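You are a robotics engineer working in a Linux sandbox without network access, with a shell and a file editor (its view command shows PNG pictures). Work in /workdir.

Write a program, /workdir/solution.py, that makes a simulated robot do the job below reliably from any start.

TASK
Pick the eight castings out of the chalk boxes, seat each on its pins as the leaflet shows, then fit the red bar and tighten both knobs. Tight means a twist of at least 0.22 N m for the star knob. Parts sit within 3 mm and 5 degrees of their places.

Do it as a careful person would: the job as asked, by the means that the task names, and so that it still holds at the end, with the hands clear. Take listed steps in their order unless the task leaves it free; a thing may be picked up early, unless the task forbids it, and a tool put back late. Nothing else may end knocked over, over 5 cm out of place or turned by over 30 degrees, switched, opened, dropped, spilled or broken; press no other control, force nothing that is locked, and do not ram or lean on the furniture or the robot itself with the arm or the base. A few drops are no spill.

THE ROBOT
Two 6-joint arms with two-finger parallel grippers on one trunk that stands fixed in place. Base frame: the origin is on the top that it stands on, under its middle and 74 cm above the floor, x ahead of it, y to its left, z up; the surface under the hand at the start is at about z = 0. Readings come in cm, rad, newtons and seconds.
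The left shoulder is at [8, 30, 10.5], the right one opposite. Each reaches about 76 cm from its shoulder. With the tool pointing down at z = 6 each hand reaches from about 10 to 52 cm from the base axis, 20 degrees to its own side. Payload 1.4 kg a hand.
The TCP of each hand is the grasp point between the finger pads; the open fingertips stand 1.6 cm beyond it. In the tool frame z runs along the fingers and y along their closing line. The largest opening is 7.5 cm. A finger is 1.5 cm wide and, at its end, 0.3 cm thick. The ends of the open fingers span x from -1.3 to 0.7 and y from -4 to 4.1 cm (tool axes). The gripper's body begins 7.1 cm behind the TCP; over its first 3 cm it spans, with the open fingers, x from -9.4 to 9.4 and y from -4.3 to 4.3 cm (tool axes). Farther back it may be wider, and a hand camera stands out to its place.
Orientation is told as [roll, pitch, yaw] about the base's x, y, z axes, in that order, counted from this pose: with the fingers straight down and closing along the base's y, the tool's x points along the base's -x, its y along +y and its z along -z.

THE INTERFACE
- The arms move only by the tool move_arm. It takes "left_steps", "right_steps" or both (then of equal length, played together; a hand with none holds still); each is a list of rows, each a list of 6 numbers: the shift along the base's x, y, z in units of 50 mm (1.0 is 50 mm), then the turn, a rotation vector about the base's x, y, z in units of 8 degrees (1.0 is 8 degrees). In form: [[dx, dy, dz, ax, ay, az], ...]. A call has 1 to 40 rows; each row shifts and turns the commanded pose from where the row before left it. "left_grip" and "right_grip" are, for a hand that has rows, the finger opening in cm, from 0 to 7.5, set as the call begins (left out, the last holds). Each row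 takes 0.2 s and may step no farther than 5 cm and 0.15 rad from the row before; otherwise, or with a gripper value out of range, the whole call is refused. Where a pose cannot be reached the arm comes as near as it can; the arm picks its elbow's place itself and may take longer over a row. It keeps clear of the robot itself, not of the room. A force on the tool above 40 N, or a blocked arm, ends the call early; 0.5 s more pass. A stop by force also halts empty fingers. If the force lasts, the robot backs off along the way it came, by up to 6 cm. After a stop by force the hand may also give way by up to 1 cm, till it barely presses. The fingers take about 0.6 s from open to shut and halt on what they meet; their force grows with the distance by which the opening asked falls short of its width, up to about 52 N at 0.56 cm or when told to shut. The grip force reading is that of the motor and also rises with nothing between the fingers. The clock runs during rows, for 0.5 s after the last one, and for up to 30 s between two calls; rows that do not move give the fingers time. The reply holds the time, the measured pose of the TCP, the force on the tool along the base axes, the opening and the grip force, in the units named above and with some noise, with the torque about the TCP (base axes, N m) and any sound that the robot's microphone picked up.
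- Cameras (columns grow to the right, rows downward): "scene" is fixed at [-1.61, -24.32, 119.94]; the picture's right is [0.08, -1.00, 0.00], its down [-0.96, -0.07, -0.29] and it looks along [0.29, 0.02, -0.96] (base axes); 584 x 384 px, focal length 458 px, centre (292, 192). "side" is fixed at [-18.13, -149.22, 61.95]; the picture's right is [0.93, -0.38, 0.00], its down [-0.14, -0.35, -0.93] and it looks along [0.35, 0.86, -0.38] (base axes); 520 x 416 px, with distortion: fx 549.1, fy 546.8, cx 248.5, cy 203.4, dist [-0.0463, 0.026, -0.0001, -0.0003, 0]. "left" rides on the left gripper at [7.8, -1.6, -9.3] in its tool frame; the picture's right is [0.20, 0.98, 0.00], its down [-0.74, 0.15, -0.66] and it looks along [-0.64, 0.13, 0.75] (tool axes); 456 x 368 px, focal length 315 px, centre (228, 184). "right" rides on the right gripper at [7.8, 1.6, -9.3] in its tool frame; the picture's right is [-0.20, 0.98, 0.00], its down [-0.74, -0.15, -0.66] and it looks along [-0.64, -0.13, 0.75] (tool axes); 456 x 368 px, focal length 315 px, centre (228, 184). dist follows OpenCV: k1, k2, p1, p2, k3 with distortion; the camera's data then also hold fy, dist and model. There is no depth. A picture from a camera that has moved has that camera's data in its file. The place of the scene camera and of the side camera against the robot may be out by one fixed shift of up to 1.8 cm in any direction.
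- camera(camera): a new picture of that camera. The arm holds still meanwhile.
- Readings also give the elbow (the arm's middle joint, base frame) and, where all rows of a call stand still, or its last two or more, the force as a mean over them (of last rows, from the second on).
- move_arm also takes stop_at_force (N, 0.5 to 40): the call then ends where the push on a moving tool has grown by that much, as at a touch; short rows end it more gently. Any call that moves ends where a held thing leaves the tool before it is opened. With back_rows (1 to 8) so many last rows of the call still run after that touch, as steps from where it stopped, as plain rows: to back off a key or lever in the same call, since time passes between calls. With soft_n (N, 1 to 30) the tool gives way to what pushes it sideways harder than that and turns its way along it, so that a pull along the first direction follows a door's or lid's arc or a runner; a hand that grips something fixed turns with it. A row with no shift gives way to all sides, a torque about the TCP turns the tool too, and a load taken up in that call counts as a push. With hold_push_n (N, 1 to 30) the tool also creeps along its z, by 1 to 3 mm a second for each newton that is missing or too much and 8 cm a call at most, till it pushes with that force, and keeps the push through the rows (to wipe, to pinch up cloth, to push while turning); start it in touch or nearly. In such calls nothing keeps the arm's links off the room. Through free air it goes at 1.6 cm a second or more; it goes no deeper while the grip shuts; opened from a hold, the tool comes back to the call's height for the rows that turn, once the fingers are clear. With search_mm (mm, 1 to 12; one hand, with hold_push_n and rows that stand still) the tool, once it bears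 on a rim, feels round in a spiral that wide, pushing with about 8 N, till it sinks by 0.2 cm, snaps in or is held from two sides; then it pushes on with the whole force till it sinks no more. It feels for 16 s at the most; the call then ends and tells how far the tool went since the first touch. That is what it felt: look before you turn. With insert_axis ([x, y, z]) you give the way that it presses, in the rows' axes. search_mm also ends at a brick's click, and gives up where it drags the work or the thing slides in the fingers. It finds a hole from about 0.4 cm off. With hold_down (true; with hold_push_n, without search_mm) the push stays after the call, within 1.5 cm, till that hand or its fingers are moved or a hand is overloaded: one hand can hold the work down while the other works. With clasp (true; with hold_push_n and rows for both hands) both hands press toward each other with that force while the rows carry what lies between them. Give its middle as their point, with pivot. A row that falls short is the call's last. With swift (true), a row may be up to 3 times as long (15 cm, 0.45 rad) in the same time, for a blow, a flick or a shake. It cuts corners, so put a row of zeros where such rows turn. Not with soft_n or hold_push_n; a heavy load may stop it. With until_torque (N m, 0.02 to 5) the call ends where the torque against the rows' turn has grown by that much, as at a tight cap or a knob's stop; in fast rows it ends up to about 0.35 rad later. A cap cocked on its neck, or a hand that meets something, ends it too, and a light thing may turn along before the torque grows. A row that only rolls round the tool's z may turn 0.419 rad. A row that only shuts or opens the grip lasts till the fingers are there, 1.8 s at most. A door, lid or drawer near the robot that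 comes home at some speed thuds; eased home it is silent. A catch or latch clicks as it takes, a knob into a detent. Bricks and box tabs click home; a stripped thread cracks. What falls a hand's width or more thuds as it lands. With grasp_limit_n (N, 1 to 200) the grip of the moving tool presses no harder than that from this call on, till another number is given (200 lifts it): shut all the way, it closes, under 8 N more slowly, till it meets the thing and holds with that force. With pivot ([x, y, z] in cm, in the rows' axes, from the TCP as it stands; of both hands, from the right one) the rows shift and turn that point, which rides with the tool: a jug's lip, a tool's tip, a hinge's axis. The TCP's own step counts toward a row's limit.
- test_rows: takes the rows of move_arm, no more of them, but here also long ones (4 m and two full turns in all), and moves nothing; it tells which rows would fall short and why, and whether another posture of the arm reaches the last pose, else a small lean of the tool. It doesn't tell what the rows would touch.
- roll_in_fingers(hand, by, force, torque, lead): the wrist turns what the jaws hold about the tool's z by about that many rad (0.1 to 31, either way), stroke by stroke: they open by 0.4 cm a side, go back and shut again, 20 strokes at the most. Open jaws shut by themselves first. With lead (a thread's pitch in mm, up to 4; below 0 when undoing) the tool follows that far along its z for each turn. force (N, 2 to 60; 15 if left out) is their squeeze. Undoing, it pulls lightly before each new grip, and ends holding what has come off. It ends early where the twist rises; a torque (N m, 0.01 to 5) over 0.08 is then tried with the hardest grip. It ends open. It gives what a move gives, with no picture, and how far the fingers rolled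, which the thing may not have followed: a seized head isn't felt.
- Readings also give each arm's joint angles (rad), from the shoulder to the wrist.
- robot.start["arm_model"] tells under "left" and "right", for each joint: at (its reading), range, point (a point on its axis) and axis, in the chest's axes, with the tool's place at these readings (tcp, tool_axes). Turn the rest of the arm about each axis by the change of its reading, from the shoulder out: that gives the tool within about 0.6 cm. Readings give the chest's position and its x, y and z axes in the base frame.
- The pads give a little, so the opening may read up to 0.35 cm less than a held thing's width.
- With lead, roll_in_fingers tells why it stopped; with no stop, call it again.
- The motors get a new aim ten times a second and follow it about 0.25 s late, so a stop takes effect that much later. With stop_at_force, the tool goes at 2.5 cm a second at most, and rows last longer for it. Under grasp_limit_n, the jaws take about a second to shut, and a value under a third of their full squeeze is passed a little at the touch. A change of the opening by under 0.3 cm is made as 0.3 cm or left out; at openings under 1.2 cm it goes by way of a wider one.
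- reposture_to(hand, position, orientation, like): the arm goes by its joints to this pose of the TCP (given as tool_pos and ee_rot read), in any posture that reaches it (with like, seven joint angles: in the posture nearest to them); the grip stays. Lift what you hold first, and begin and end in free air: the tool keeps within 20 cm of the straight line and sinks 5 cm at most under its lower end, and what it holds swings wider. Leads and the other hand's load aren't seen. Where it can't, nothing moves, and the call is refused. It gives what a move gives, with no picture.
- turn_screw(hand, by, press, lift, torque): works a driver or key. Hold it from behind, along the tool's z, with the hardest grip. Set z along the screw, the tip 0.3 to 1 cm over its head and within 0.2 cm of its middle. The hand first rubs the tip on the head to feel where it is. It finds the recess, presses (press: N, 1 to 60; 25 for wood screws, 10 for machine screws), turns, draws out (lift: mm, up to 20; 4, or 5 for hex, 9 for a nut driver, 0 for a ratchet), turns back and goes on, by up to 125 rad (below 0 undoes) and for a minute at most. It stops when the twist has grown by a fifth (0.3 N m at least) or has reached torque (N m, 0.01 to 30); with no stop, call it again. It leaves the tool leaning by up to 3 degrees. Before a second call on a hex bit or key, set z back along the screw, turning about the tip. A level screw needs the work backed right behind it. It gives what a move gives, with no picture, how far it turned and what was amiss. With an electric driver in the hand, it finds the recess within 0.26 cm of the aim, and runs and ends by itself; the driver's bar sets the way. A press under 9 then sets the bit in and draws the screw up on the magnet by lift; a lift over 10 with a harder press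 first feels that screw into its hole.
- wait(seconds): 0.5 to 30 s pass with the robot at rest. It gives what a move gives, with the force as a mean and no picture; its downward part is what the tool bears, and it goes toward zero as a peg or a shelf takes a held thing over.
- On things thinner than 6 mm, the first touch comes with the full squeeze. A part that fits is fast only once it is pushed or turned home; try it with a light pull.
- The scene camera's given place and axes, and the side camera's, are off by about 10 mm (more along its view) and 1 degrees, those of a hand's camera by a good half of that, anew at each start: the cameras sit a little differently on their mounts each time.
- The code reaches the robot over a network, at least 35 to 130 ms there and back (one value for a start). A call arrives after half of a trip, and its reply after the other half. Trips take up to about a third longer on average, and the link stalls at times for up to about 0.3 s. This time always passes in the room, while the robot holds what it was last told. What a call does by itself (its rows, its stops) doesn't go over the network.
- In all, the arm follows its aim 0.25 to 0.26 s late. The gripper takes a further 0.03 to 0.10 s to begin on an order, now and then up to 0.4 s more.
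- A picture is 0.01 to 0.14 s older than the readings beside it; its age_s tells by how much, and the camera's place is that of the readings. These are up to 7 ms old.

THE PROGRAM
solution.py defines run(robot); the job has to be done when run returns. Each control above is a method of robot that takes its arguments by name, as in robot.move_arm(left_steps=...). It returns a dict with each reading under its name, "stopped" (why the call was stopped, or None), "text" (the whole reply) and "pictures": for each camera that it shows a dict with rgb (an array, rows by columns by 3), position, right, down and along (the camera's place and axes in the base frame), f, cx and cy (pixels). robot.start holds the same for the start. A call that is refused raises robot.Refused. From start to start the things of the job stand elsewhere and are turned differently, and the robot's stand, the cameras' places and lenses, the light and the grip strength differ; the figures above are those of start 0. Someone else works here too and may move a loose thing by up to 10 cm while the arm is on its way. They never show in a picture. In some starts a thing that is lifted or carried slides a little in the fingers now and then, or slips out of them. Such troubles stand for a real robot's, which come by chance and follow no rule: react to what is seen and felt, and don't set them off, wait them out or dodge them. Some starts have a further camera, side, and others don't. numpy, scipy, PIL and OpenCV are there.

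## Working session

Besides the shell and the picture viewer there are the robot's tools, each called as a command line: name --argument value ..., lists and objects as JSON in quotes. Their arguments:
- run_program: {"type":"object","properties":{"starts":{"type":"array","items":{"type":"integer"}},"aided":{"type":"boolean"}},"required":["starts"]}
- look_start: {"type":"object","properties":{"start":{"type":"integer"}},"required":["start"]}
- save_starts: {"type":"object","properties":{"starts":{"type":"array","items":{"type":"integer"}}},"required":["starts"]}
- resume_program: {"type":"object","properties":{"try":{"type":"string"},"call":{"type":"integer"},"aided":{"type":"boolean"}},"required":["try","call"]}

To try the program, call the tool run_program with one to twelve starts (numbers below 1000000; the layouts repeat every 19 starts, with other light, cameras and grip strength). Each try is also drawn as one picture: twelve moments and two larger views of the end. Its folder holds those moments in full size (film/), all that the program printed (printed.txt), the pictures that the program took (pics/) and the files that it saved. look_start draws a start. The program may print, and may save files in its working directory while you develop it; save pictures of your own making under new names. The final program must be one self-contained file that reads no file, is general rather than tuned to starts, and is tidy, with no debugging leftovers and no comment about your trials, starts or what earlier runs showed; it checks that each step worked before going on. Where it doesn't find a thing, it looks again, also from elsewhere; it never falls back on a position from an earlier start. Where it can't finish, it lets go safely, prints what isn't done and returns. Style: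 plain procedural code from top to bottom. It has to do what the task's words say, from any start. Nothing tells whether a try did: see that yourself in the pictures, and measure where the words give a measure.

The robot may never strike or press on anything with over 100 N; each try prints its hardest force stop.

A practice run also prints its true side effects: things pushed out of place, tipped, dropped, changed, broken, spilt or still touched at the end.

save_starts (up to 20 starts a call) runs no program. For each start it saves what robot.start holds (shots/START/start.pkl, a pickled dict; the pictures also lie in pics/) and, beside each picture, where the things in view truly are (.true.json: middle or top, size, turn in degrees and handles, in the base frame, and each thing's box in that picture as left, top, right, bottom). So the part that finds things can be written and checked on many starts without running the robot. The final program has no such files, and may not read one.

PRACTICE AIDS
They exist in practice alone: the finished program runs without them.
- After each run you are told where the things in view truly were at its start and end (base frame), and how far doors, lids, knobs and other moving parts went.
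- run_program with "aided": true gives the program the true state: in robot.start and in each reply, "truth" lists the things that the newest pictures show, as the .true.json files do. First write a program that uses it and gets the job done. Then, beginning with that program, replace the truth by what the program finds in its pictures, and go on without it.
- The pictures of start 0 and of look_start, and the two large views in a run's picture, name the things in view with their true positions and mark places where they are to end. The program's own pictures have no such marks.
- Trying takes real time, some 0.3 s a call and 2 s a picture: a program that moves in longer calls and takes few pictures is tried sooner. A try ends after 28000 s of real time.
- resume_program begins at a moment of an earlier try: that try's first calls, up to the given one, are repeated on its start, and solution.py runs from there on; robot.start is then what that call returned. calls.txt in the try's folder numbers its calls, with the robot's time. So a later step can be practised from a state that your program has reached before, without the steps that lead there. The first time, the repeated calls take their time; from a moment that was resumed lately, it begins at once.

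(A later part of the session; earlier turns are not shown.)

```bash
cd /workdir && cat src/60_see.py src/65_things.py src/70_plan.py
```

```text
# ---------------------------------------------------------------- looking and learning

def jig_of(belief):
    return flat(*belief[JIG_AT])


def loose_of(belief):
    return flat(*belief[LOOSE_AT])


def aim_camera(job, pic):
    """Gives a hand camera's picture the pose that the belief puts it at."""
    arm = job["arms"][pic["side"]]
    pic["tool"] = pose_at(job["belief"], arm["side"], pic["q"])
    pic["pose"] = pic["tool"] @ arm["mount"]
    return pic


def look(job, arm):
    side = arm["side"]
    pic = prepared(job["robot"].camera(camera=side)["pictures"][side])
    arm["q"] = inverse(side, pic["given"] @ inv(arm["given_mount"]))
    pic = aim_camera(job, dict(pic, side=side, q=arm["q"], gap=arm["gap"]))
    pic["hidden"] = finger_mask(pic, pic["tool"], arm["gap"])
    return pic


def learn(job, pic, place, fit):
    """Updates the belief from one sighting of a thing whose pose is place(belief).

    Returns the thing's pose as the arm should take it from where it is now.
    """
    side, mount = pic["side"], job["arms"][pic["side"]]["mount"]
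    seen = inv(pic["pose"]) @ fit["pose"]

    def miss(belief):
        return untwist(inv(pose_at(belief, side, pic["q"]) @ mount @ seen) @ place(belief))

    blur = 4 * fit["covariance"]
    noise = blur + np.diag(VIEW_NOISE ** 2)
    belief, doubt = job["belief"], job["doubt"]
    for _ in range(2):
        r, jacobian = linearised(miss, belief)
        r = r + jacobian @ (job["belief"] - belief)
        scatter = jacobian @ doubt @ jacobian.T + noise
        surprise = max(1.0, r @ inv(scatter) @ r / 20)
        gain = doubt @ jacobian.T @ inv(scatter + (surprise ** 2 - 1) * noise)
        belief = job["belief"] - gain @ r
    job["belief"], job["doubt"] = belief, doubt - gain @ jacobian @ doubt
    return aim_camera(job, pic)["pose"] @ seen @ twist(blur @ inv(noise) @ miss(belief))


def see_jig(job, pic):
    """The jig's pose as this picture shows it, or as believed where too little of it shows."""
    jig = jig_of(job["belief"])
    fit = fit_jig(pic, job["outlines"], jig, np.array([0.02] * 3 + [0.6] * 3), 0.8)
    if fit["count"] >= 150 and fit["match"] >= 0.45:
        jig = learn(job, pic, jig_of, fit)
    return jig


def hide(pic, T, points):
    """Leaves what a thing with these outermost points covers out of later fits."""
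    corners = np.clip(project(pic, T, points), -2000, 2000).astype(np.int32)
    cv2.fillConvexPoly(pic["hidden"], cv2.convexHull(corners), 1.0)


def view_poses(target, yaws, leans, distances):
    """Tool poses whose camera has the target in the free part of its picture, with their costs."""
    options = [(yaw, lean, distance) for yaw in yaws for lean in leans for distance in distances]
    poses = [shift(*target) @ turn(z=yaw) @ turn(y=-lean) @ DOWN @ shift(*-(CAMERA_AT + distance * VIEW_RAY))
             for yaw, lean, distance in options]
    return np.array(poses), np.array([distance + 20 * abs(lean) for _, lean, distance in options])


def view_from(job, side, target, yaw, distances, yaw_cost):
    """The best free pose from which this hand sees the target, turned about as wished: (cost, pose)."""
    yaws = yaw + np.arange(-12, 12) * 15 * DEG
    poses, costs = view_poses(target, yaws, np.arange(-10, 31, 10) * DEG, distances)
    costs = costs + yaw_cost * np.repeat(abs(yaws - yaw), len(poses) // len(yaws))
    free = (leeway(job, side, poses) > 0.02) & (clearance(job["wide map"], poses, hand_points(OPEN)) > 2.0)
    costs = np.where(free & (poses[:, 2, 3] > 6.0), costs, np.inf)
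    return costs.min(), poses[costs.argmin()]


def fit_mount(arm, pics):
    """Finds where the camera sits on the hand, from the open fingers in its pictures."""
    fits = []
    for pic in pics:
        pic, edges = dict(pic, pose=arm["given_mount"], hidden=0 * pic["hidden"]), finger_edges(pic["gap"])
        rough = best_shift(pic, "shade", edges, np.eye(4), grid_of(*[(1.6, 0.16)] * 3), 2.5)[0]
        fits.append(fit_edges(pic, "shade", edges, np.eye(4), np.array([0.01] * 3 + [0.6] * 3), rough))
    fits = sorted(fits, key=lambda fit: -fit["match"])[:(len(fits) + 1) // 2]
    arm["mount"] = inv(twist(np.median([untwist(fit["pose"]) for fit in fits], 0))) @ arm["given_mount"]


def calibrate(job, arm, views):
    """Looks at the jig from several sides, to learn where it is and how the arm errs."""
    side, pics = arm["side"], []
    jig = jig_of(job["belief"])
    toward = np.arctan2(jig[1, 3] - BASE[side][1], jig[0, 3] - BASE[side][0])
    open_hand(job, arm)
    for x, y, yaw in ((0, 0, 0), (-4, 8, -70), (4, -8, 70), (4, 8, 0), (-4, -8, 0))[:views]:
        cost, pose = view_from(job, side, apply(jig, (x, y, 0)), toward + yaw * DEG, (26, 30, 36), 20.0)
        if np.isfinite(cost) and travel(job, arm, pose):
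            pics.append(look(job, arm))
    if not pics:
        return False
    fit_mount(arm, pics)
    for pic in pics:
        pic["hidden"] = finger_mask(aim_camera(job, pic), pic["tool"], pic["gap"])
    wide = np.array([0.06] * 3 + [3.0, 3.0, 1.5])
    trials = [(fit_jig(pic, job["outlines"], jig @ shift(z=z) @ turn(z=half), wide, 7.0), half, pic)
              for pic in pics for half in (0.0, np.pi) for z in (-1.0, 1.0)]
    fit, half, first = max(trials, key=lambda trial: trial[0]["count"] * trial[0]["match"])
    if fit["count"] < 200 or fit["match"] < 0.45:
        return False
    job["belief"][JIG_AT][2] += half
    learn(job, first, jig_of, fit)
    for pic in pics:
        fit = fit_jig(aim_camera(job, pic), job["outlines"], jig_of(job["belief"]), wide / 2, 3.0)
        if pic is not first and fit["count"] >= 200 and fit["match"] >= 0.45:
            learn(job, pic, jig_of, fit)
    return True


def scene_picture(job):
    """A picture of the scene camera, with the robot masked out."""
    pic = prepared(job["robot"].camera(camera="scene")["pictures"]["scene"])
    pic["pose"] = job["scene fix"] @ pic["given"]
    limbs = [((0, 0, 0), (0, 0, 80), 6.0)]
    for side, arm in job["arms"].items():
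        foot, tool = np.array([*BASE[side], 0.0]), tool_of(job, arm)
        elbow = apply(shift(*foot) @ turn(z=arm["q"][0]) @ shift(SHOULDER_OUT, 0, SHOULDER_Z) @ turn(y=arm["q"][1]),
                      (0, 0, UPPER_ARM))
        wrist, body = apply(tool, [(-TCP_OUT, 0, -HAND - WRIST), (0, 0, -7)])
        limbs += [(foot, foot + [0, 0, SHOULDER_Z], 6.5), (foot + [0, 0, SHOULDER_Z], elbow, 5.5),
                  (elbow, wrist, 7.0), (wrist, body, 9.5)]
    for start, end, radius in limbs:
        points = np.linspace(start, end, 30)
        for pixel, depth in zip(project(pic, np.eye(4), points), apply(inv(pic["pose"]), points)[:, 2]):
            cv2.circle(pic["hidden"], tuple(np.clip(pixel, -5000, 5000).astype(int).tolist()),
                       int(radius * pic["f"] / max(depth, 20)), 1.0, -1)
    return pic


def note_bare_table(job, pic):
    """Notes which cells of the map show nothing but the table, or chalk on it."""
    view, visible = top_view(pic, "shade", MAP[0], np.multiply(MAP[1], MAP_CELL), MAP_CELL, 0.5)
    even = cv2.morphologyEx(view, cv2.MORPH_OPEN, np.ones((5, 5), np.uint8))
    level = np.clip((even - np.median(even[visible])) * 100 + 128, 0, 255).astype(np.uint8)
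    odd = abs(level.astype(int) - cv2.medianBlur(level, 61)) > 16
    odd |= top_view(pic, "red", MAP[0], np.multiply(MAP[1], MAP_CELL), MAP_CELL, 0.5)[0] > 0.3
    job["bare"][visible] = cv2.dilate(odd.astype(np.uint8), np.ones((9, 9), np.uint8))[visible] == 0

# ---------------------------------------------------------------- keeping track of the loose things

def match_near(pic, model, T, search, swing, spread):
    """Fits a model near the pose T: within search cm along its own level, and within the angle swing."""
    step = max(0.12, search / 12)
    shifts = at_height(grid_of((search, step), (search, step)), 0.0)
    angle = step / norm(model["relief"][:, :2], axis=1).max()
    poses = [T @ turn(z=k * angle) for k in range(-int(swing / angle), int(swing / angle) + 1, 2)] + [T]
    tried = [best_shift(pic, model["channel"], edges_of(model, pic, pose)[::2], pose, shifts) for pose in poses]
    pose = max(tried, key=lambda entry: entry[1])[0]
    for reaches in ((6, 4), (2.5, 1.5)):
        prior = T @ levelled(inv(T) @ pose, 0.0)
        fit = fit_edges(pic, model["channel"], edges_of(model, pic, pose), prior, spread, pose, reaches)
        pose = fit["pose"]
    return fit


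def convincing(fit):
    return fit["match"] > 0.75 and fit["seen"] > 0.3


def overlap(job, name, T, other, U):
    """Whether two things at these poses would stand on the same ground."""
    if norm(T[:2, 3] - U[:2, 3]) > 24:
        return False
    a, b = (apply(pose, job["models"][n]["relief"][::7])[:, :2] for n, pose in ((name, T), (other, U)))
    near = cdist(a, b) < 0.3
    return max(near.any(0).mean(), near.any(1).mean()) > 0.12


def claim(job, name, T):
    """Notes where a thing lies; whatever else was thought to lie there doesn't."""
    for other, place in list(job["places"].items()):
        if other != name and other not in job["done"] and overlap(job, name, T, other, place):
            forget(job, other)
    job["places"][name] = T
    job["sure"].add(name)


def forget(job, name):
    job["places"].pop(name, None)
    job["sure"].discard(name)


def note_sighting(job, pic, name, fit):
    """Takes a fit of a thing that lies flat on the table as its place, and learns from it."""
    job["belief"][LOOSE_AT] = *fit["pose"][:2, 3], yaw_of(fit["pose"])
    job["doubt"][LOOSE_AT, :] = job["doubt"][:, LOOSE_AT] = 0
    job["doubt"][LOOSE_AT, LOOSE_AT] = np.diag(DOUBT[LOOSE_AT] ** 2)
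    claim(job, name, levelled(learn(job, pic, loose_of, fit)))


def loose_names(job, kind):
    return [name for name, model in job["models"].items() if model["kind"] == kind and name not in job["done"]]


def beside_jig(job, T):
    """Whether this place is on the table, off the jig and within the arms' range."""
    xy = apply(inv(jig_of(job["belief"])), T[:3, 3])[:2]
    return (abs(xy) > PLATE_HALF).any() and min(norm(T[:2, 3] - BASE[side]) for side in SIDES) < 72


def recognise(job, pic, name, middle, half):
    """Looks for a thing around this point in a hand's picture. Other castings are noted too."""
    model, corner, size, cell = job["models"][name], middle[:2] - half, (2 * half, 2 * half), half / 100
    if model["kind"] == "casting":
        spots = spot_castings(pic, [job["models"][n] for n in loose_names(job, "casting")], corner, size, cell)
        distinct = []
        for score, other, T in spots:
            if score > 0.25 and not any(n == other and norm(U - T) < 1 for n, U in distinct):
                distinct.append((other, T))
        fits = [(other, match_near(pic, job["models"][other], T, 0.25, 0, ON_TABLE)) for other, T in distinct[:16]]
        fits = [(other, fit) for other, fit in fits if fit["good"].reshape(-1, 2 * RING_POINTS).mean(1).min() > 0.5]
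    elif model["kind"] == "knob":
        fits = [(name, match_near(pic, model, T, 0.8, 30 * DEG, ON_TABLE)) for _, T in spot_knobs(pic, corner, size, cell)]
    else:
        T = spot_rectangle(pic, "red", BAR_HALF, 1.0)[1]
        fits = [(name, match_near(pic, model, T, 3.0, 4 * DEG, ON_TABLE))]
    taken = {}
    for other, fit in sorted(fits, key=lambda entry: -entry[1]["match"]):
        T = fit["pose"]
        if (convincing(fit) and fit["seen"] > 0.55 and other not in taken and beside_jig(job, T) and abs(T[2, 3]) < 1.0
                and not any(overlap(job, other, T, n, U["pose"]) for n, U in taken.items())):
            taken[other] = fit
            claim(job, other, levelled(T, 0.0))
    if name in taken:
        note_sighting(job, pic, name, taken[name])
    return name in taken


def survey(job, pic):
    """Gives rough places to the things that no hand camera has confirmed, from a scene picture."""
    note_bare_table(job, pic)
    wanted = [name for name in job["models"] if name not in job["sure"]]
    spots = spot_castings(pic, [job["models"][name] for name in wanted if name in NESTS], *TABLE, 0.2)
    if "red bar" in wanted:
        score, T = spot_rectangle(pic, "red", BAR_HALF, 1.0)
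        spots.append((score, "red bar", T))
    for score, T in spot_knobs(pic, *TABLE, 0.2):
        left = T[1, 3] > job["belief"][JIG_AT][1]
        spots += [(min(score, 0.7) - 0.02 * (left != (name == "left knob")), name, T)
                  for name in wanted if job["models"][name]["kind"] == "knob"]
    for name in wanted:
        forget(job, name)
    for score, name, T in sorted(spots, key=lambda entry: -entry[0]):
        if (score > 0.45 and name not in job["places"] and beside_jig(job, T)
                and not any(overlap(job, name, T, other, U) for other, U in job["places"].items())
                and not any(other == name and norm(T[:2, 3] - U[:2, 3]) < 3 for other, U in job["dead ends"])):
            job["places"][name] = T
    draw_maps(job)


def view_place(job, name, target, wide, wish=None):
    """Looks at a point of the table with the hand that sees it best, and tells if the thing is there."""
    draw_maps(job)
    options = []
    for side in SIDES:
        wished = wish is not None and wish[0] == side
        yaw = wish[1] if wished else np.arctan2(target[1] - BASE[side][1], target[0] - BASE[side][0])
        cost, pose = view_from(job, side, target, yaw, (30, 33, 36, 40) if wide else (20, 23, 26, 30, 36), 3.0)
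        options.append((cost - 6 * wished, side, pose))
    cost, side, pose = min(options, key=lambda option: option[0])
    if not np.isfinite(cost):
        return False
    arm = job["arms"][side]
    open_hand(job, arm)
    return travel(job, arm, pose) and recognise(job, look(job, arm), name, target, 17 if wide else 12)


def find(job, name):
    """Gets a close look at a thing: where it was last seen, then by the scene camera, then all over the table."""
    job["dead ends"] = []
    for attempt in range(4):
        if name not in job["places"]:
            for arm in job["arms"].values():
                park(job, arm, (AWAY, ASIDE)[attempt == 2])
            survey(job, scene_picture(job))
        if name in job["places"]:
            place, wish = job["places"][name], None
            plan = plan_move(job, name, ferry=False)
            if plan and name != "red bar":
                wish = plan["side"], yaw_of(place @ job["models"][name]["grips"][plan["grip"]] @ DOWN)
            for wide in (name == "red bar", True):
                if name in job["places"] and view_place(job, name, place[:3, 3] + [0, 0, 1.5], wide, wish):
                    return True
                wish = None
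            job["dead ends"].append((name, place))
            forget(job, name)
    for x, y in sorted(grid_of((18, 18), (72, 18)) + [32, 0], key=lambda xy: xy[1]):
        if beside_jig(job, shift(x, y)) and view_place(job, name, np.array([x, y, 1.5]), True):
            return True
    return False

# ---------------------------------------------------------------- planning

def backed(poses, rise):
    """Tool poses drawn back along the fingers till they are this much higher."""
    result = np.array(poses)
    result[..., :3, 3] += poses[..., :3, 2] * rise / poses[..., 2:3, 2]
    return result


def reach_costs(job, side, poses, above):
    """Rules out the poses beyond the arm's limits, and makes those near them dear."""
    room = np.minimum(leeway(job, side, poses), leeway(job, side, above))
    stretch = norm(poses[..., :2, 3] - BASE[side], axis=-1)
    costs = np.interp(room, [-0.035, 0, 0.04, 0.15], [10, 2.5, 0.7, 0]) + (stretch / 50) ** 2
    return np.where(room > -0.035, costs, np.inf)


def room_costs(job, model, poses, spare):
    """Rules out the grips whose fingers, opened by spare, or whose body would touch something else."""
    costs, gaps = np.zeros(len(poses)), np.ceil(4 * (model["widths"] + spare)) / 4
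    for gap in np.unique(gaps):
        points, which = hand_points(gap), gaps == gap
        fingers = clearance(job["close map"], poses[which], points[points[:, 2] > -4.5])
        body = clearance(job["wide map"], poses[which], points[points[:, 2] <= -4.5])
        costs[which] = np.where((fingers > 0.1) & (body > 0.5), np.maximum(2 - body, 0), np.inf)
    return costs


def table_costs(job, side, model, place):
    """For each grip, the cost of taking the thing from this place on the table or leaving it there."""
    poses = place @ model["grips"]
    return reach_costs(job, side, poses, backed(poses, 4.0)) + room_costs(job, model, poses, 2.0)


def nest_costs(job, side, model):
    """For each grip, the least cost of fitting the thing, and by how much it is then turned in its nest."""
    turns = np.arange(model["turns"]) * 2 * np.pi / model["turns"]
    costs = []
    for angle in turns:
        poses = jig_of(job["belief"]) @ model["nest"] @ turn(z=angle) @ model["grips"]
        cost = reach_costs(job, side, poses, shift(z=model["entry"] + 1.5) @ poses) + room_costs(job, model, poses, 0.9)
        if model["kind"] == "knob":
            cost += np.where((model["leans"] == 0) & ~model["rough"], abs(joints_for(job, side, poses)[:, 5]), np.inf)
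        costs.append(2 * cost + model["costs"] + model["setbacks"][side] + 8 * model["rough"])
    return np.min(costs, 0), turns[np.argmin(costs, 0)]


def free_spots(job, model):
    """Places on the table where the thing could lie with room all round it."""
    spots = np.array([flat(x + 28, y, yaw + np.pi) for x, y, yaw in grid_of((18, 3), (54, 3), (np.pi * 11 / 12, np.pi / 6))])
    outline = cv2.convexHull(model["relief"][:, :2].astype(np.float32))[::2, 0]
    points = at_height(np.r_[outline + 1.0 * outline / norm(outline, axis=1, keepdims=True),
                             model["relief"][::97, :2]], 0.0)
    return spots[clearance(job["wide map"] + ~job["bare"], spots, points) > -0.1]


def plan_move(job, name, ferry=True):
    """The hand, grip and goal for a thing: its nest, or else a spot from which a new grip gets it there."""
    model, place = job["models"][name], job["places"][name]
    draw_maps(job, name)
    take = np.array([table_costs(job, side, model, place) + model["setbacks"][side] for side in SIDES])
    fit, turns = np.swapaxes([nest_costs(job, side, model) for side in SIDES], 0, 1)
    best = np.unravel_index((take + fit).argmin(), take.shape)
    cost, plan = (take + fit)[best], dict(side=SIDES[best[0]], grip=best[1], spot=None, turn=turns[best])
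    if ferry and cost > fit.min() + 4.0 and np.isfinite(take).any():
        detour, other = plan_ferry(job, model, place, take + model["costs"], fit)
        cost, plan = (detour, other) if detour + 1.0 < cost else (cost, plan)
    return plan if np.isfinite(cost) else None


def plan_ferry(job, model, place, take, fit):
    """The best spot on the table to move a thing to, given the costs of taking it and of fitting it."""
    note_bare_table(job, scene_picture(job))
    spots = free_spots(job, model)
    way = 0.02 * norm(spots[:, :2, 3] - place[:2, 3], axis=1)

    def by_reach(side, costs):
        cheapest = np.argsort(costs)[:16]
        poses = spots[:, None] @ model["grips"][cheapest]
        return np.minimum((reach_costs(job, side, poses, poses) + costs[cheapest]).min(1), SECOND_MOVE)

    guess = way + sum(np.minimum(*map(by_reach, SIDES, leg)) for leg in (take, fit))
    best, hits = (np.inf, None), 0
    for k in np.argsort(guess)[:1200:3]:
        there = np.array([table_costs(job, side, model, spots[k]) for side in SIDES])
        onward = min((there + fit).min(), SECOND_MOVE - np.isfinite(there).mean())
        index, grip = np.unravel_index((take + there).argmin(), there.shape)
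        total = (take + there)[index, grip] + way[k] + onward
        if total < best[0]:
            best = (total, dict(side=SIDES[index], grip=grip, spot=spots[k], turn=0.0))
        hits += total < SECOND_MOVE - 1
        if hits >= 25:
            break
    return best


def note_setback(job, name, plan):
    """Makes a grip that didn't work, and those like it, dearer from now on."""
    model = job["models"][name]
    apart = norm(model["grips"] - model["grips"][plan["grip"]], axis=(1, 2))
    model["setbacks"][plan["side"]] += 1.5 * np.exp(-(apart / 0.4) ** 2)
```

```bash
cd /workdir && cat src/80_handle.py src/85_knob.py src/90_run.py; cat hooks.py; cat pl.py dv.py
```

```text
# ---------------------------------------------------------------- taking, carrying and setting down

def pick(job, arm, name, grip):
    """Takes a thing that has just been seen, and lifts it. The arm notes its pose in the tool's frame."""
    model = job["models"][name]
    on_thing, width = model["grips"][grip], model["widths"][grip]
    tips = np.array([(0, way * width / 2, TIP) for way in (-1, 1)])
    over = model["relief"][:, 2].max() + 0.5 - apply(on_thing, tips)[:, 2].min()
    draw_maps(job)
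    if not travel(job, arm, backed(job["places"][name] @ on_thing, over + 2.0)):
        return False
    for rise, opening in ((over, OPEN), (0.0, min(OPEN, width + 2.0))):
        open_hand(job, arm)
        pic = look(job, arm)
        fit = match_near(pic, model, job["places"][name], 1.5 if rise else 0.6, 6 * DEG, ON_TABLE)
        if not convincing(fit):
            slide(job, arm, backed(pic["tool"], 2.0), 2.0)
            return False
        note_sighting(job, pic, name, fit)
        if not rise:
            set_fingers(job, arm, opening)
        goal = backed(job["places"][name] @ on_thing, rise)
        slide(job, arm, goal, 0.8)
        settle(job, arm, goal, tips, 0.25 if rise else 0.18, 2)
        if miss_of(job, arm, goal, tips) > 0.7:
            slide(job, arm, backed(tool_of(job, arm), over + 1.0 - rise), 0.8)
            return False
    tool = tool_of(job, arm)
    set_fingers(job, arm, 0.0)
    if not width - 0.8 < arm["gap"] < width + 0.8:
        release(job, arm, width + 2.0, over + 1.0)
        return False
    held = inv(tool) @ job["places"][name]
    arm["thing"], arm["held"] = model, shift(y=inv(on_thing)[1, 3] - held[1, 3]) @ held
    forget(job, name)
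    draw_maps(job)
    slide(job, arm, backed(tool, 4.0), 1.0)
    return True


def holding(arm):
    return arm["thing"] is not None and arm["gap"] > 0.6


def thing_of(job, arm):
    return tool_of(job, arm) @ arm["held"]


def release(job, arm, opening, rise):
    """Opens the fingers and draws them straight back."""
    tool = tool_of(job, arm)
    arm["thing"] = None
    set_fingers(job, arm, min(OPEN, opening))
    slide(job, arm, backed(tool, rise), 0.8)


def check_hold(job, arm, pic):
    """Notes how the thing sits in the fingers, as this picture shows it. False if it isn't there."""
    if not holding(arm):
        return False
    model, held = arm["thing"], arm["held"]
    fit = match_near(pic, model, pic["tool"] @ held, 0.5, 8 * DEG, IN_HAND)
    if fit["match"] < 0.8:
        slid = [pic["tool"] @ shift(z=z) @ turn(y=tilt * DEG) @ held for z, tilt in grid_of((0.6, 0.6), (30, 6))]
        shifts = at_height(grid_of((1.5, 0.15), (1.5, 0.15)), 0.0)
        tried = [best_shift(pic, model["channel"], edges_of(model, pic, pose)[::2], pose, shifts) for pose in slid]
        pose = max(tried, key=lambda entry: entry[1])[0]
        other = match_near(pic, model, pose, 0.25, 4 * DEG, IN_HAND)
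        fit = other if other["match"] > fit["match"] + 0.1 else fit
    if fit["match"] < 0.6:
        return False
    seen = inv(pic["tool"]) @ fit["pose"]
    arm["held"] = seen @ shift((inv(seen) @ held)[0, 3]) if model["kind"] == "bar" else seen
    return True


def set_down(job, arm, name, spot):
    """Lays the held thing on the table."""
    travel(job, arm, backed(spot @ inv(arm["held"]), 3.5))
    check_hold(job, arm, look(job, arm))
    for rise in (1.4, 0.0):
        if holding(arm):
            slide(job, arm, backed(shift(z=0.1) @ spot @ inv(arm["held"]), rise), 0.5, touching=not rise)
    if holding(arm):
        claim(job, name, levelled(thing_of(job, arm), 0.0))
    release(job, arm, arm["gap"] + 2.0, 4.0)


# ---------------------------------------------------------------- fitting things to the jig

def see_nest(job, arm, pic):
    """The jig's pose in the picture of a hand that holds a thing. By a stud, the fitted bar shows it best."""
    jig = see_jig(job, pic)
    if arm["thing"]["kind"] == "knob":
        bar, pic = job["models"]["red bar"], dict(pic, hidden=pic["hidden"].copy())
        hide(pic, pic["tool"] @ arm["held"], grid_of((2.2, 4.4), (2.2, 4.4), (1.5, 3.0)) + [0, 0, 1.5])
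        fit = match_near(pic, bar, jig @ bar["nest"], 0.4, 0, np.array([0.01, 0.01, 0.01, 0.3, 0.3, 0.15]))
        if fit["match"] > 0.7 and fit["good"].sum() > 30:
            jig = learn(job, aim_camera(job, pic), lambda belief: jig_of(belief) @ bar["nest"], fit) @ inv(bar["nest"])
    return jig


def line_up(job, arm, target, tries):
    """Brings the held thing to this pose on the jig, by sight. Returns where that is for the arm, or None."""
    marks, tolerance = arm["thing"]["marks"], 0.17 if arm["thing"]["kind"] == "casting" else 0.13
    for attempt in range(tries + 1):
        pic = look(job, arm)
        if not check_hold(job, arm, pic):
            return None
        goal = see_nest(job, arm, pic) @ target
        misses = apply(thing_of(job, arm), marks) - apply(goal, marks)
        if attempt == tries or (norm(misses[:, :2], axis=1).max() < tolerance and abs(misses[:, 2]).max() < 0.3):
            return goal if norm(misses[:, :2], axis=1).max() < 0.6 else None
        slide(job, arm, goal @ inv(arm["held"]), 0.6)
        settle(job, arm, goal @ inv(arm["held"]), apply(arm["held"], marks), tolerance, 2)


def view_bar_end(job, arm):
    """Brings the free hand to where it sees the held bar's nearer end. Returns that hand, or None."""
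    helper = job["arms"][SIDES[arm["side"] == "left"]]
    way = np.sign(BASE[helper["side"]][1])
    draw_maps(job, standing=arm)
    target = apply(jig_of(job["belief"]), (0, way * (STUD_Y - 2), STUD_TOP))
    cost, pose = view_from(job, helper["side"], target, -way * 45 * DEG, (22, 26, 30, 36, 42), 2.0)
    open_hand(job, helper)
    arrived = np.isfinite(cost) and swing_to(job, helper, joints_for(job, helper["side"], pose))
    return helper if arrived else None


def check_bar_end(job, arm, helper):
    """Notes how the bar sits lengthwise in the fingers, which only the other hand's camera can see."""
    pic = look(job, arm)
    check_hold(job, arm, pic)
    expected = inv(see_jig(job, pic)) @ thing_of(job, arm)
    pic = look(job, helper)
    jig = see_jig(job, pic)
    rows, columns = np.indices(pic["hidden"].shape)
    along = on_plane(pic, inv(jig) @ pic["pose"], np.dstack([columns, rows]), expected[2, 3])[0][..., 1]
    pic["hidden"] = np.maximum(pic["hidden"], along * np.sign(BASE[helper["side"]][1]) < 7).astype(np.float32)
    fit = match_near(pic, arm["thing"], jig @ expected, 1.5, 0, np.array([0.02, 0.01, 0.02, 0.6, 0.3, 0.15]))
    if fit["match"] > 0.6:
        arm["held"] = arm["held"] @ shift((inv(jig @ expected) @ fit["pose"])[0, 3])


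def lower(job, arm, above, depth):
    """Lowers the held thing from this pose in stages. False if it comes to rest on the way."""
    for share in (0.4, 0.7, 1.0):
        goal = shift(z=-share * depth) @ above @ inv(arm["held"])
        slide(job, arm, goal, 0.35, touching=True)
        if not holding(arm) or tool_of(job, arm)[2, 3] > goal[2, 3] + 0.5:
            return False
    return True


def seat(job, arm, turned):
    """Gets the held thing onto its pins or studs; a knob till its thread has taken. The hand keeps its hold."""
    model, helper = arm["thing"], None
    nest, hover = model["nest"] @ turn(z=turned), model["entry"] + HOVER
    if not travel(job, arm, jig_of(job["belief"]) @ shift(z=hover + 1.0) @ nest @ inv(arm["held"])):
        return False
    if model["kind"] == "bar" and line_up(job, arm, shift(z=hover + 0.3) @ nest, 1) is not None:
        helper = view_bar_end(job, arm)
    for nudge in NUDGES:
        if helper and holding(arm):
            check_bar_end(job, arm, helper)
        above = line_up(job, arm, shift(*nudge, hover) @ nest, 4) if holding(arm) else None
        if above is None:
            return False
        if start_thread(job, arm, above) if model["kind"] == "knob" else lower(job, arm, above, hover):
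            return True
        slide(job, arm, above @ inv(arm["held"]), 0.6)
    return False


def in_place(job, arm, name):
    """Whether a thing lies in its nest, as the hand's camera sees it."""
    model = job["models"][name]
    open_hand(job, arm)
    pic = look(job, arm)
    nest = see_jig(job, pic) @ model["nest"]
    fit = match_near(pic, model, nest, 0.25, np.pi / 6 * (model["kind"] == "knob"), ON_TABLE)
    return convincing(fit) and norm(apply(fit["pose"], model["marks"]) - apply(nest, model["marks"]), axis=1).max() < 0.4


# ---------------------------------------------------------------- turning the knobs

def screw_poses(job, arm, foot, angles, pitch=0.0):
    """The tool's poses when it is turned clockwise by these angles about a knob whose foot is at this point."""
    poses = shift(*foot) @ hinge(2, yaw_of(thing_of(job, arm)) - angles)
    poses[:, 2, 3] -= pitch * angles / (2 * np.pi)
    return poses @ inv(arm["held"])


def turning_room(job, arm, foot, way):
    """How far the hand can turn about the knob: clockwise for way 1, else the other way."""
    angles = np.arange(0, 200, 5) * DEG
    free = leeway(job, arm["side"], screw_poses(job, arm, foot, way * angles)) > 0.04
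    return angles[np.argmin(np.r_[free[1:], False])]


def stroke(job, arm, foot, angle, pace, pitch=0.0, **options):
    """Turns the hand clockwise about the knob, by pace a row."""
    poses = screw_poses(job, arm, foot, np.linspace(0, angle, int(abs(angle) / pace) + 2)[1:], pitch)
    return drive(job, arm, joints_for(job, arm["side"], poses), touching=True, **options)


def start_thread(job, arm, above):
    """Presses the held knob lightly on its stud and turns it. True if a light pull then doesn't lift it."""
    pressed = shift(z=-HOVER - LEAD_IN - 0.25) @ above
    slide(job, arm, pressed @ inv(arm["held"]), 0.3, touching=True)
    angle = turning_room(job, arm, pressed[:3, 3], 1)
    stroke(job, arm, pressed[:3, 3], angle, 5 * DEG)
    tool = tool_of(job, arm)
    slide(job, arm, shift(z=0.9) @ tool, 0.4, touching=True)
    if holding(arm) and tool_of(job, arm)[2, 3] < tool[2, 3] + 0.4:
        slide(job, arm, tool, 0.4, touching=True)
        return True
    slide(job, arm, shift(z=1.3) @ tool, 0.4)
    stroke(job, arm, thing_of(job, arm)[:3, 3], -angle, 7.5 * DEG)
    return False


def draw_tight(job, arm, foot):
    """Turns on in small steps. True once the knob resists with the twist asked for."""
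    for pose in screw_poses(job, arm, foot, np.arange(1, 13) * 1.5 * DEG):
        if arm["twist"] > TIGHT:
            return True
        drive(job, arm, joints_for(job, arm["side"], pose[None]), touching=True)
    return False


def tighten(job, arm):
    """Turns the started knob down stroke by stroke, slowly toward the end of its thread, till it is tight."""
    model, foot = arm["thing"], thing_of(job, arm)[:3, 3]
    arm["held"] = inv(model["grips"][(model["leans"] == 0) & ~model["rough"]][0])
    turns_left = (model["entry"] - LEAD_IN) / PITCH
    while turns_left > -3:
        set_fingers(job, arm, 5.8)
        stroke(job, arm, foot, -(turning_room(job, arm, foot, -1) // (60 * DEG)) * 60 * DEG, 7.5 * DEG)
        if not arm["in_step"]:
            get_in_step(job, arm)
        settle(job, arm, screw_poses(job, arm, foot, np.zeros(1))[0], np.zeros((1, 3)), 0.3, 1)
        set_fingers(job, arm, 0.0)
        angle, before = turning_room(job, arm, foot, 1), arm["q"][5]
        if not 3.0 < arm["gap"] < 4.1 or angle < 30 * DEG:
            return False
        whole = stroke(job, arm, foot, angle, (7.5 if turns_left > 1.5 else 3.0) * DEG, PITCH, until_torque=0.3)
        turns = (angle if whole else max(before - arm["q"][5], 0.3)) / (2 * np.pi)
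        turns_left, foot = turns_left - turns, foot - [0, 0, PITCH * turns]
        if (arm["twist"] > 0.25 or not whole) and draw_tight(job, arm, foot):
            return True
    return False


# ---------------------------------------------------------------- the job

def new_job(robot):
    models = {name: casting_model(name) for name in NESTS}
    models.update({"red bar": bar_model(), "left knob": knob_model(1), "right knob": knob_model(-1)})
    return {"robot": robot, "arms": {side: new_arm(robot.start, side) for side in SIDES}, "models": models,
            "outlines": jig_map(), "jig relief": jig_relief(), "belief": np.zeros(len(DOUBT)),
            "doubt": np.diag(DOUBT ** 2), "scene fix": np.eye(4), "jig seen": False, "leaflet": None,
            "places": {}, "sure": set(), "done": set(), "dead ends": [], "bare": np.zeros(MAP[1], bool)}


def get_bearings(job):
    """Parks the arms, finds the jig and the leaflet, calibrates both arms, and surveys the table."""
    draw_maps(job)
    for arm in job["arms"].values():
        drive(job, arm, joint_path(arm["q"], TUCKED + [arm["q"][0], 0, 0, 0, 0, 0], 0.0, 5.0), rest=0)
        park(job, arm, AWAY)
    pic = scene_picture(job)
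    score, rough = spot_rectangle(pic, "blue", PLATE_HALF, PLATE_TOP)
    if score < 0.2:
        return False
    job["belief"][JIG_AT] = *rough[:2, 3], yaw_of(rough), PLATE_TOP
    job["jig seen"], job["leaflet"] = True, spot_leaflet(pic, rough)
    draw_maps(job)
    for side in sorted(SIDES, key=lambda side: -norm(rough[:2, 3] - BASE[side])):
        if not calibrate(job, job["arms"][side], 5 if norm(rough[:2, 3] - BASE[side]) < 48 else 3):
            return False
    job["scene fix"] = shift(*(jig_of(job["belief"]) - rough)[:2, 3])
    pic["pose"] = job["scene fix"] @ pic["given"]
    job["leaflet"] = spot_leaflet(pic, jig_of(job["belief"]))
    survey(job, pic)
    return True


def install(job, name):
    """Gets one thing into its place on the jig, starting over from a new look after each mishap."""
    model = job["models"][name]
    for _ in range(12):
        plan = plan_move(job, name) if find(job, name) else None
        if plan is None:
            return False
        arm, origin = job["arms"][plan["side"]], job["places"][name]
        if not pick(job, arm, name, plan["grip"]):
            note_setback(job, name, plan)
        elif plan["spot"] is not None:
            set_down(job, arm, name, plan["spot"])
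        elif seat(job, arm, plan["turn"]):
            tight = model["kind"] != "knob" or tighten(job, arm)
            release(job, arm, arm["gap"] + (1.1 if model["kind"] == "casting" else 2.2), 4.2)
            if in_place(job, arm, name) and tight:
                claim(job, name, jig_of(job["belief"]) @ model["nest"])
                job["done"].add(name)
                return True
            return False
        elif holding(arm):
            note_setback(job, name, plan)
            set_down(job, arm, name, origin)
        else:
            release(job, arm, 0.0, 3.0)
    return False


def run(robot):
    job = new_job(robot)
    if get_bearings(job):
        for name in job["models"]:
            if not install(job, name):
                break
    draw_maps(job)
    for arm in job["arms"].values():
        park(job, arm, ASIDE)
    left = [name for name in job["models"] if name not in job["done"]]
    print("Not done: " + ", ".join(left) if left else "Done: castings seated, bar fitted, both knobs tight.")
# development only: wraps the functions of sol.py with tracing
import pickle as _pk, time as _tm, os as _os, traceback as _tb
np.set_printoptions(precision=2,suppress=True,linewidth=200)
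_S=dict(n=0,t=0.,pic=0,depth=0,calls=0,job=None)
_os.makedirs('d',exist_ok=True)
_out=open('log.txt','w')
def _p(*a): print('%4d %6.1f'%(_S['calls'],_S['t']),'  '*_S['depth']+' '.join(str(x) for x in a),flush=True,file=_out)
def _fmt(x):
    if isinstance(x,np.ndarray) and x.shape==(4,4): return '<%.2f %.2f %.2f yaw %.1f tilt %.1f>'%(*x[:3,3],yaw_of(x if x[2,2]>0 else x@DOWN)/DEG,tilt_of(x if x[2,2]>0 else x@DOWN)/DEG)
    if isinstance(x,dict):
        if 'robot' in x or 'shade' in x: return ''
        if 'command' in x: return x['side']
        if 'relief' in x: return x.get('name',x['kind'])
        return '{'+' '.join('%s=%s'%(k,_fmt(v)) for k,v in x.items() if k not in('covariance','good'))+'}'
    if isinstance(x,(float,np.floating)): return '%.2f'%x
    if isinstance(x,tuple): return '('+' '.join(_fmt(v) for v in x)+')'
    if isinstance(x,np.ndarray): return str(x).replace('\n','') if x.size<12 else ''
    return str(x)
def _trace(name,enter=True):
    f=globals().get(name)
    if f is None: return
    def g(*a,**k):
        if enter: _p(name,*[_fmt(x) for x in a]); _S['depth']+=1
        try: r=f(*a,**k)
        finally:
            if enter: _S['depth']-=1
        if r is not None or not enter: _p('=>' if enter else name,_fmt(r))
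        return r
    globals()[name]=g
class _Robot:
    def __init__(s,r): s.r=r; s.start=r.start; s.Refused=r.Refused
    def __getattr__(s,n):
        f=getattr(s.r,n)
        def g(**k):
            r=f(**k); _S['calls']+=1
            if 'time_s' in r: _S['t']=r['time_s']
            if r.get('stopped'): _p('STOPPED',r['stopped'])
            if n not in('move_arm','camera'): _p(n)
            elif n=='move_arm':
                ex=[l for l in r['text'].split('\n') if l and not l.startswith(('left_','right_','time_s','chest','left joints','right joints','stops so far'))]
                if ex: _p('TEXT',' | '.join(ex)[:400])
            _S['last']=r
            if 'truth' in r and n=='camera': _S['truth']=r['truth']
            return r
        return g
_drive=drive
def drive(job,arm,path,rest=2,touching=False,**k):
    q0=arm['q'].copy(); r=_drive(job,arm,path,rest,touching,**k); s=arm['side']
    e=tool_of(job,arm)[:3,3]-pose_at(job['belief'],s,path[-1])[:3,3]
    _p('drive',s[0],len(path),'err',e,'dq',np.degrees(arm['q']-path[-1]),'F',_S['last'][s+'_wrist_force'],'Mz',_S['last'][s+'_torque'][2],'gap',arm['gap'])
    _S.setdefault('moves',[]).append((s,q0,np.array(path),arm['q'].copy(),arm['command'].copy(),touching))
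    return r
_look=look
def look(job,arm):
    p=_look(job,arm); _S['pic']+=1; p['n']=_S['pic']; _p('look #%d'%p['n'],_fmt(p['tool']))
    _pk.dump({k:v for k,v in p.items() if k not in('colour','shade','red','blue','hidden')}|dict(belief=job['belief'].copy(),mount=arm['mount'],places=dict(job['places']),call=_S['calls']),open('d/%03d.pkl'%p['n'],'wb'))
    return p
_scene=scene_picture
def scene_picture(job):
    p=_scene(job); _S['pic']+=1; p['n']=_S['pic']; _p('scene #%d'%p['n'])
    _pk.dump({k:v for k,v in p.items() if k not in('colour','shade','red','blue')}|dict(belief=job['belief'].copy()),open('d/%03d.pkl'%p['n'],'wb'))
    return p
_mn=match_near
def match_near(pic,model,T,*a,**k):
    f=_mn(pic,model,T,*a,**k); d=untwist(inv(T)@f['pose'])
    if f['match']>.5 or a[0]!=.25:
        _p('match',_fmt(model),'%.2f seen %.2f'%(f['match'],f['seen']),'d',np.degrees(d[:3]),d[3:])
    with open('d/fits.pkl','ab') as o: _pk.dump((pic.get('n'),model.get('name',model['kind']),inv(pic['pose'])@T,inv(pic['pose'])@f['pose'],f['match']),o)
    return f
_learn=learn
def learn(job,pic,place,fit):
    d=untwist(inv(place(job['belief']))@fit['pose']); r=_learn(job,pic,place,fit)
    if place is jig_of: _p('jig n',fit['count'],'%.2f'%fit['match'],np.degrees(d[:3]),d[3:])
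    return r
_sv=survey
def survey(job,pic):
    _sv(job,pic); _p('survey',{n:_fmt(T) for n,T in job['places'].items() if n not in job['sure']},'leaflet',_fmt(job['leaflet']))
_cal=calibrate
def calibrate(job,arm,n):
    r=_cal(job,arm,n); _p('calibrated',r,job['belief'][:4],np.degrees(job['belief'][ARM_AT[arm['side']]]),untwist(inv(arm['given_mount'])@arm['mount'])); return r
_pm=plan_move
def plan_move(job,name,*a,**k):
    r=_pm(job,name,*a,**k); m=job['models'][name]
    _p('plan',name,_fmt(job['places'][name]),_fmt(r),'' if r is None else 'lean %d cost %.1f'%(m['leans'][r['grip']]/DEG,m['costs'][r['grip']])); return r
_sf=set_fingers
def set_fingers(job,arm,opening,**k):
    _sf(job,arm,opening,**k); _p('fingers %.1f'%opening,'gap',arm['gap'],'force',_S['last'][arm['side']+'_grasp_force'])
_TN={'far steering arm':'left-hand steering arm','far hub carrier':'right-hand hub carrier','drop link':'drop link','far caliper bracket':'right-hand caliper bracket','near caliper bracket':'left-hand caliper bracket','wishbone':'wishbone','near steering arm':'right-hand steering arm','near hub carrier':'left-hand hub carrier','bar':'keeper bar','red bar':'keeper bar','knob':'star knob','left knob':'star knob','right knob':'star knob'}
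def _true(m): return ' '.join('%s y%d t%d'%(t['centre'],t['yaw'],t['tilt']) for t in _S.get('truth',[]) if t['name']==_TN[m.get('name',m['kind'])])
_ch=check_hold
def check_hold(job,arm,pic):
    h=arm['held']; r=_ch(job,arm,pic); d=untwist(arm['held']@inv(h)); _p('hold',r,np.degrees(d[:3]),d[3:],'TRUE',_true(arm['thing'])); return r
_ip=in_place
def in_place(job,arm,name):
    r=_ip(job,arm,name); _p('TRUE',_true(job['models'][name])); return r
def _checkpoint(name):
    f=globals().get(name)
    if f is None: return
    def g(job,*a,**k):
        _pk.dump({x:v for x,v in job.items() if x not in('robot','models','outlines','jig relief','close map','wide map')},open('d/job_%d.pkl'%_S['calls'],'wb'))
        _p('CHECKPOINT',name,*[_fmt(x) for x in a]); return f(job,*a,**k)
    globals()[name]=g
for _n in ('find','pick','seat','set_down','line_up','recognise','lower','start_thread','draw_tight','check_bar_end','view_bar_end','in_place','tighten','note_setback','look_on_jig','rescue'): _trace(_n)
for _n in ('load_casting','install'): _checkpoint(_n)
def resumed(robot,path):
    job=new_job.__wrapped__(robot,path) if hasattr(new_job,'__wrapped__') else None
    return job
def load_job(robot,path):
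    saved=_pk.load(open(path,'rb')); global new_arm
    keep=new_arm; new_arm=lambda start,side: saved['arms'][side]
    job=new_job(robot); new_arm=keep; job.update(saved); [a.setdefault('in_step',True) for a in job['arms'].values()]; draw_maps(job); _S['calls']=int(path.split('_')[-1][:-4]); return job
_run=run
def run(robot):
    t=_tm.time()
    try: (globals().get('experiment') or _run)(_Robot(robot))
    except Exception: print(_tb.format_exc()[-700:]); _p(_tb.format_exc())
    _pk.dump(_S.get('moves'),open('d/moves.pkl','wb')); _p('END real',round(_tm.time()-t),'cpu',round(_tm.process_time()))
    _out.close()
import sys,re,glob
# pl.py RUN START [from_call [to_call]] : compact log
d=glob.glob('/workdir/runs/%03d_start%s'%(int(sys.argv[1]),sys.argv[2]))[0]
a=int(sys.argv[3]) if len(sys.argv)>3 else 0; b=int(sys.argv[4]) if len(sys.argv)>4 else 10**9
skip=sys.argv[5].split(',') if len(sys.argv)>5 else []
for l in open((glob.glob(d+'/log.txt')+[d+'/printed.txt'])[0]):
    l=l.rstrip()
    m=re.match(r'\s*(\d+) ',l)
    if m and not a<=int(m[1])<=b: continue
    if any(s in l for s in skip): continue
    if ' | ' in l and 'time_s' in l:
        h=re.search(r"'hand': '(\w+)'",l); other={'left':'right','right':'left'}[h[1]] if h else 'zzz'
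        l=' | '.join(x for x in l.split(' | ') if not x.startswith((other,'chest')) and 'elbow' not in x and 'wrist_force' not in x).replace(h[1]+'_','')
        print(l[:520])
    else: print(l[:230])
from sol import *
import pickle,glob,sys
from vis import save,grid
np.set_printoptions(precision=2,suppress=True,linewidth=200)
M={n:casting_model(n) for n in NESTS}; M['bar']=M['red bar']=bar_model(); M['knob']=M['left knob']=knob_model(1); M['right knob']=knob_model(-1)
def rundir(r): return glob.glob('/workdir/runs/%03d_start%s'%(int(str(r).split('_')[0]),str(r).split('_')[1] if '_' in str(r) else '*'))[0]
def load(r,n):
    d=pickle.load(open(rundir(r)+'/d/%03d.pkl'%n,'rb')); p=prepared(d); p.update(d)
    if 'tool' in d: p['hidden']=finger_mask(p,p['tool'],p['gap'])
    return p
def fits(r):
    out=[]
    try:
        with open(rundir(r)+'/d/fits.pkl','rb') as f:
            while True: out.append(pickle.load(f))
    except (EOFError,FileNotFoundError): return out
def draw(p,z=2,fl=()):
    im=cv2.resize(p['rgb'],None,fx=z,fy=z,interpolation=cv2.INTER_CUBIC)
    cv2.drawContours(im,cv2.findContours((cv2.resize(p['hidden'],None,fx=z,fy=z)>.5).astype(np.uint8),cv2.RETR_LIST,cv2.CHAIN_APPROX_NONE)[0],-1,(80,80,255),1)
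    for m,T,c in fl:
        for u in project(p,T,edges_of(m,p,T)[:,0]): cv2.circle(im,(int(u[0]*z*4),int(u[1]*z*4)),3,c,-1,cv2.LINE_AA,2)
    cv2.putText(im,str(p.get('n','')),(5,20),0,.7,(255,255,0),2); return im
if __name__=='__main__':
    r=sys.argv[1]; F=fits(r); ims=[]; ns=[int(a) for a in sys.argv[2:]]; z=2 if len(ns)<=4 else 1.35
    for n in ns:
        p=load(r,n); f=[x for x in F if x[0]==n]; f=sorted(f,key=lambda x:-x[4])[:1] if len(f)>3 else f[-1:]
        ims.append(draw(p,z,[(M[x[1]],p['pose']@x[3],(0,255,0)) for x in f]))
    H=max(i.shape[0] for i in ims);W=max(i.shape[1] for i in ims)
    save('a',grid([np.pad(i,((0,H-i.shape[0]),(0,W-i.shape[1]),(0,0))) for i in ims],min(len(ims),2 if len(ns)<=4 else 3)))
```

```bash
cd /workdir && for s in 19 20 21 22 23 24 25 26 27 28 29 30; do echo "== $s"; grep -A7 "in_place" runs/011_start$s/log.txt | grep -E "match|=>" | grep -v "^--" | awk '{ $2=""; print }' | cut -c1-130 | paste - - | grep -E "bar|knob|False"; done
```

```text
== 19
356  match bar 0.95 seen 0.69 d [ 0.01 0.02 -0. ] [-0.28 0.05 0.12]	356  => True
469  match knob 0.96 seen 1.00 d [-0.08 0.03 14.59] [-0.11 0.05 0.17]	469  => True
== 20
312  match bar 0.97 seen 0.66 d [-0.01 -0.03 0.05] [-0.22 0.04 0.1 ]	312  => True
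416  match knob 0.95 seen 1.00 d [-0.03 0.03 1.14] [-0.18 0.11 0.3 ]	416  => True
549  match knob 1.00 seen 1.00 d [-0.01 0.01 -0.36] [-0.06 0.3 0.36]	549  => False
== 21
== 22
347  match bar 0.95 seen 0.66 d [-0.07 -0. -0.03] [0.17 0.07 0.1 ]	347  => True
453  match knob 0.97 seen 1.00 d [ 0.14 -0. 8.79] [-0.06 -0.18 0.18]	453  => True
593  match knob 0.93 seen 1.00 d [-0.08 0.02 16.45] [-0.11 -0.05 0.32]	593  => True
== 23
== 24
== 25
== 26
== 27
340  match bar 0.96 seen 0.73 d [ 0.14 -0.02 0.13] [ 0.33 -0.1 0.28]	340  => False
== 28
516  match bar 0.93 seen 0.65 d [-0.01 -0.03 0.04] [0.24 0. 0.12]	516  => True
== 29
383  match bar 0.95 seen 0.67 d [ 0.01 0.01 -0.08] [-0.38 -0.01 0.16]	383  => False
== 30
511  match bar 0.95 seen 0.70 d [-0.01 -0.22 -0.07] [ 0.19 -0.01 0.13]	511  => True
613  match knob 0.96 seen 1.00 d [-0.01 -0.02 30.51] [-0.05 0.08 0.03]	613  => True
720  match knob 1.00 seen 1.00 d [-0.03 -0.02 15.46] [-0.11 0.03 0.21]	720  => True
```

```bash
cd /workdir && for s in 19 20 21 22 23 24 25 26 27 28 29 30; do grep -A7 "in_place" runs/011_start$s/log.txt | grep -E "match" | grep -vE "bar|knob" | awk '{ $2=""; print }' | cut -c1-130; done | sed 's/[][]/ /g' | awk '{n=NF; print $(n-9), $(n-7), $(n-2), $(n-1), $n}' | python -c "
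import sys,numpy as np
a=np.array([[float(x) for x in l.split()] for l in sys.stdin]); print(len(a)); print(np.percentile(a,[0,5,50,95,100],axis=0))"; python pl.py 11 21 0 10000 drive,TEXT,jig\ n | tail -60
```

```text
78
[[ 0.84    0.71   -0.19   -0.08   -0.04  ]
 [ 0.87    0.88   -0.133  -0.06   -0.01  ]
 [ 0.91    1.     -0.015  -0.005   0.04  ]
 [ 0.95    1.      0.12    0.04    0.0815]
 [ 1.      1.      0.17    0.07    0.1   ]]
 117  308.9   recognise   far hub carrier [14.  18.   1.5] 17
 117  308.9     match near steering arm 0.98 seen 1.00 d [-0.3  -0.64  0.95] [-0.    0.31  0.42]
 117  308.9     match near steering arm 0.65 seen 1.00 d [ 0.15  0.05 -0.74] [-0.03 -0.17  0.19]
 117  308.9     match drop link 0.62 seen 1.00 d [ 0.11  0.01 -0.57] [-0.09 -0.19  0.22]
 117  308.9     match drop link 0.68 seen 1.00 d [-0.17 -0.09  0.33] [0.07 0.26 0.3 ]
 117  308.9     match wishbone 0.76 seen 0.67 d [ 0.1  -0.15 -0.94] [ 0.04 -0.01 -0.05]
 117  308.9     match wishbone 0.51 seen 1.00 d [-0.12  0.2   0.73] [-0.11  0.02 -0.06]
 117  308.9     match near hub carrier 0.57 seen 0.67 d [-0.11  0.01 -2.12] [ 0.05 -0.12  0.04]
 117  308.9   => False
 120  319.7   look #41 <23.22 21.90 17.05 yaw -24.2 tilt 10.3>
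 120  319.7   recognise   far hub carrier [32.  18.   1.5] 17
 120  319.7     match near caliper bracket 0.99 seen 1.00 d [ 0.   -1.11 -0.25] [-0.4  -0.13 -0.41]
 120  319.7     match wishbone 0.66 seen 1.00 d [ 0.01 -0.02  0.47] [ 0.08  0.12 -0.06]
 120  319.7     match wishbone 0.99 seen 0.67 d [ 0.02 -0.02 -0.11] [ 0.1  -0.01 -0.05]
 120  319.7     match far caliper bracket 0.99 seen 0.67 d [-0.08 -1.2  -0.28] [-0.31 -0.07 -0.36]
 120  319.7     match wishbone 0.76 seen 0.87 d [-0.01 -0.04 -0.04] [ 0.05 -0.05  0.01]
 120  319.7     match far caliper bracket 0.66 seen 1.00 d [ 0.48 -0.65  0.78] [-0.16 -0.44 -0.36]
 120  319.7     match near caliper bracket 0.99 seen 0.67 d [ 0.08  1.21 -0.27] [ 0.33  0.08 -0.35]
 120  319.7     match far caliper bracket 0.97 seen 0.69 d [-0.48 -0.49 -1.05] [-0.07  0.31 -0.26]
 120  319.7     match near hub carrier 0.54 seen 1.00 d [ 0.03 -0.58 -1.88] [-0.   -0.12  0.14]
 120  319.7     match far hub carrier 0.58 seen 1.00 d [ 0.28  0.91 -2.23] [ 0.26 -0.12  0.15]
 120  319.7     match drop link 0.65 seen 1.00 d [ 0.02  0.08 -3.54] [ 0.1  -0.19 -0.08]
 120  319.7     match near caliper bracket 0.53 seen 1.00 d [0.31 0.59 0.14] [ 0.24  0.11 -0.18]
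 120  319.7   => False
 122  323.7   look #42 <40.51 20.69 16.80 yaw -15.2 tilt 9.7>
 122  323.7   recognise   far hub carrier [50.  18.   1.5] 17
 122  323.7     match drop link 0.99 seen 1.00 d [ 0.01  1.11 -0.27] [ 0.44 -0.11 -0.43]
 122  323.7     match drop link 0.55 seen 1.00 d [-0.04  0.03  1.3 ] [ 0.08 -0.1  -0.01]
 122  323.7     match near steering arm 0.58 seen 0.74 d [-0.06  0.05  3.99] [-0.02  0.02  0.  ]
 122  323.7   => False
 125  336.1   look #43 <16.60 19.41 14.19 yaw 98.0 tilt 29.9>
 125  336.1   recognise   far hub carrier [14.  36.   1.5] 17
 125  336.1   => False
 128  348.9   look #44 <22.74 38.76 16.92 yaw -16.6 tilt 10.1>
 128  348.9   recognise   far hub carrier [32.  36.   1.5] 17
 128  348.9   => False
 130  353.1   look #45 <40.39 34.71 16.75 yaw 7.9 tilt 9.8>
 130  353.1   recognise   far hub carrier [50.  36.   1.5] 17
 130  353.1     match drop link 0.61 seen 0.89 d [-0.06  0.19 -1.35] [-0.04 -0.04 -0.  ]
 130  353.1   => False
 132  358.5   look #46 <6.76 47.45 16.99 yaw 41.4 tilt 9.8>
 132  358.5   recognise   far hub carrier [14.  54.   1.5] 17
 132  358.5   => False
 134  362.8   look #47 <24.66 47.34 16.70 yaw 42.9 tilt 9.6>
 134  362.8   recognise   far hub carrier [32.  54.   1.5] 17
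 134  362.8   => False
 136  366.0   look #48 <39.14 48.07 14.93 yaw 28.9 tilt 19.7>
 136  366.0   recognise   far hub carrier [50.  54.   1.5] 17
 136  366.0   => False
 138  369.9   look #49 <11.79 62.32 16.81 yaw 79.8 tilt 9.6>
 138  369.9   recognise   far hub carrier [14.  72.   1.5] 17
 138  369.9   => False
 140  373.1   look #50 <25.59 61.53 14.81 yaw 58.4 tilt 19.9>
 140  373.1   recognise   far hub carrier [32.  72.   1.5] 17
 140  373.1   => False
 142  377.1   look #51 <39.37 61.99 17.04 yaw 44.2 tilt 20.3>
 142  377.1   recognise   far hub carrier [50.  72.   1.5] 17
 142  377.1   => False
 142  377.1 => False
 143  381.2 END real 531 cpu 47
```

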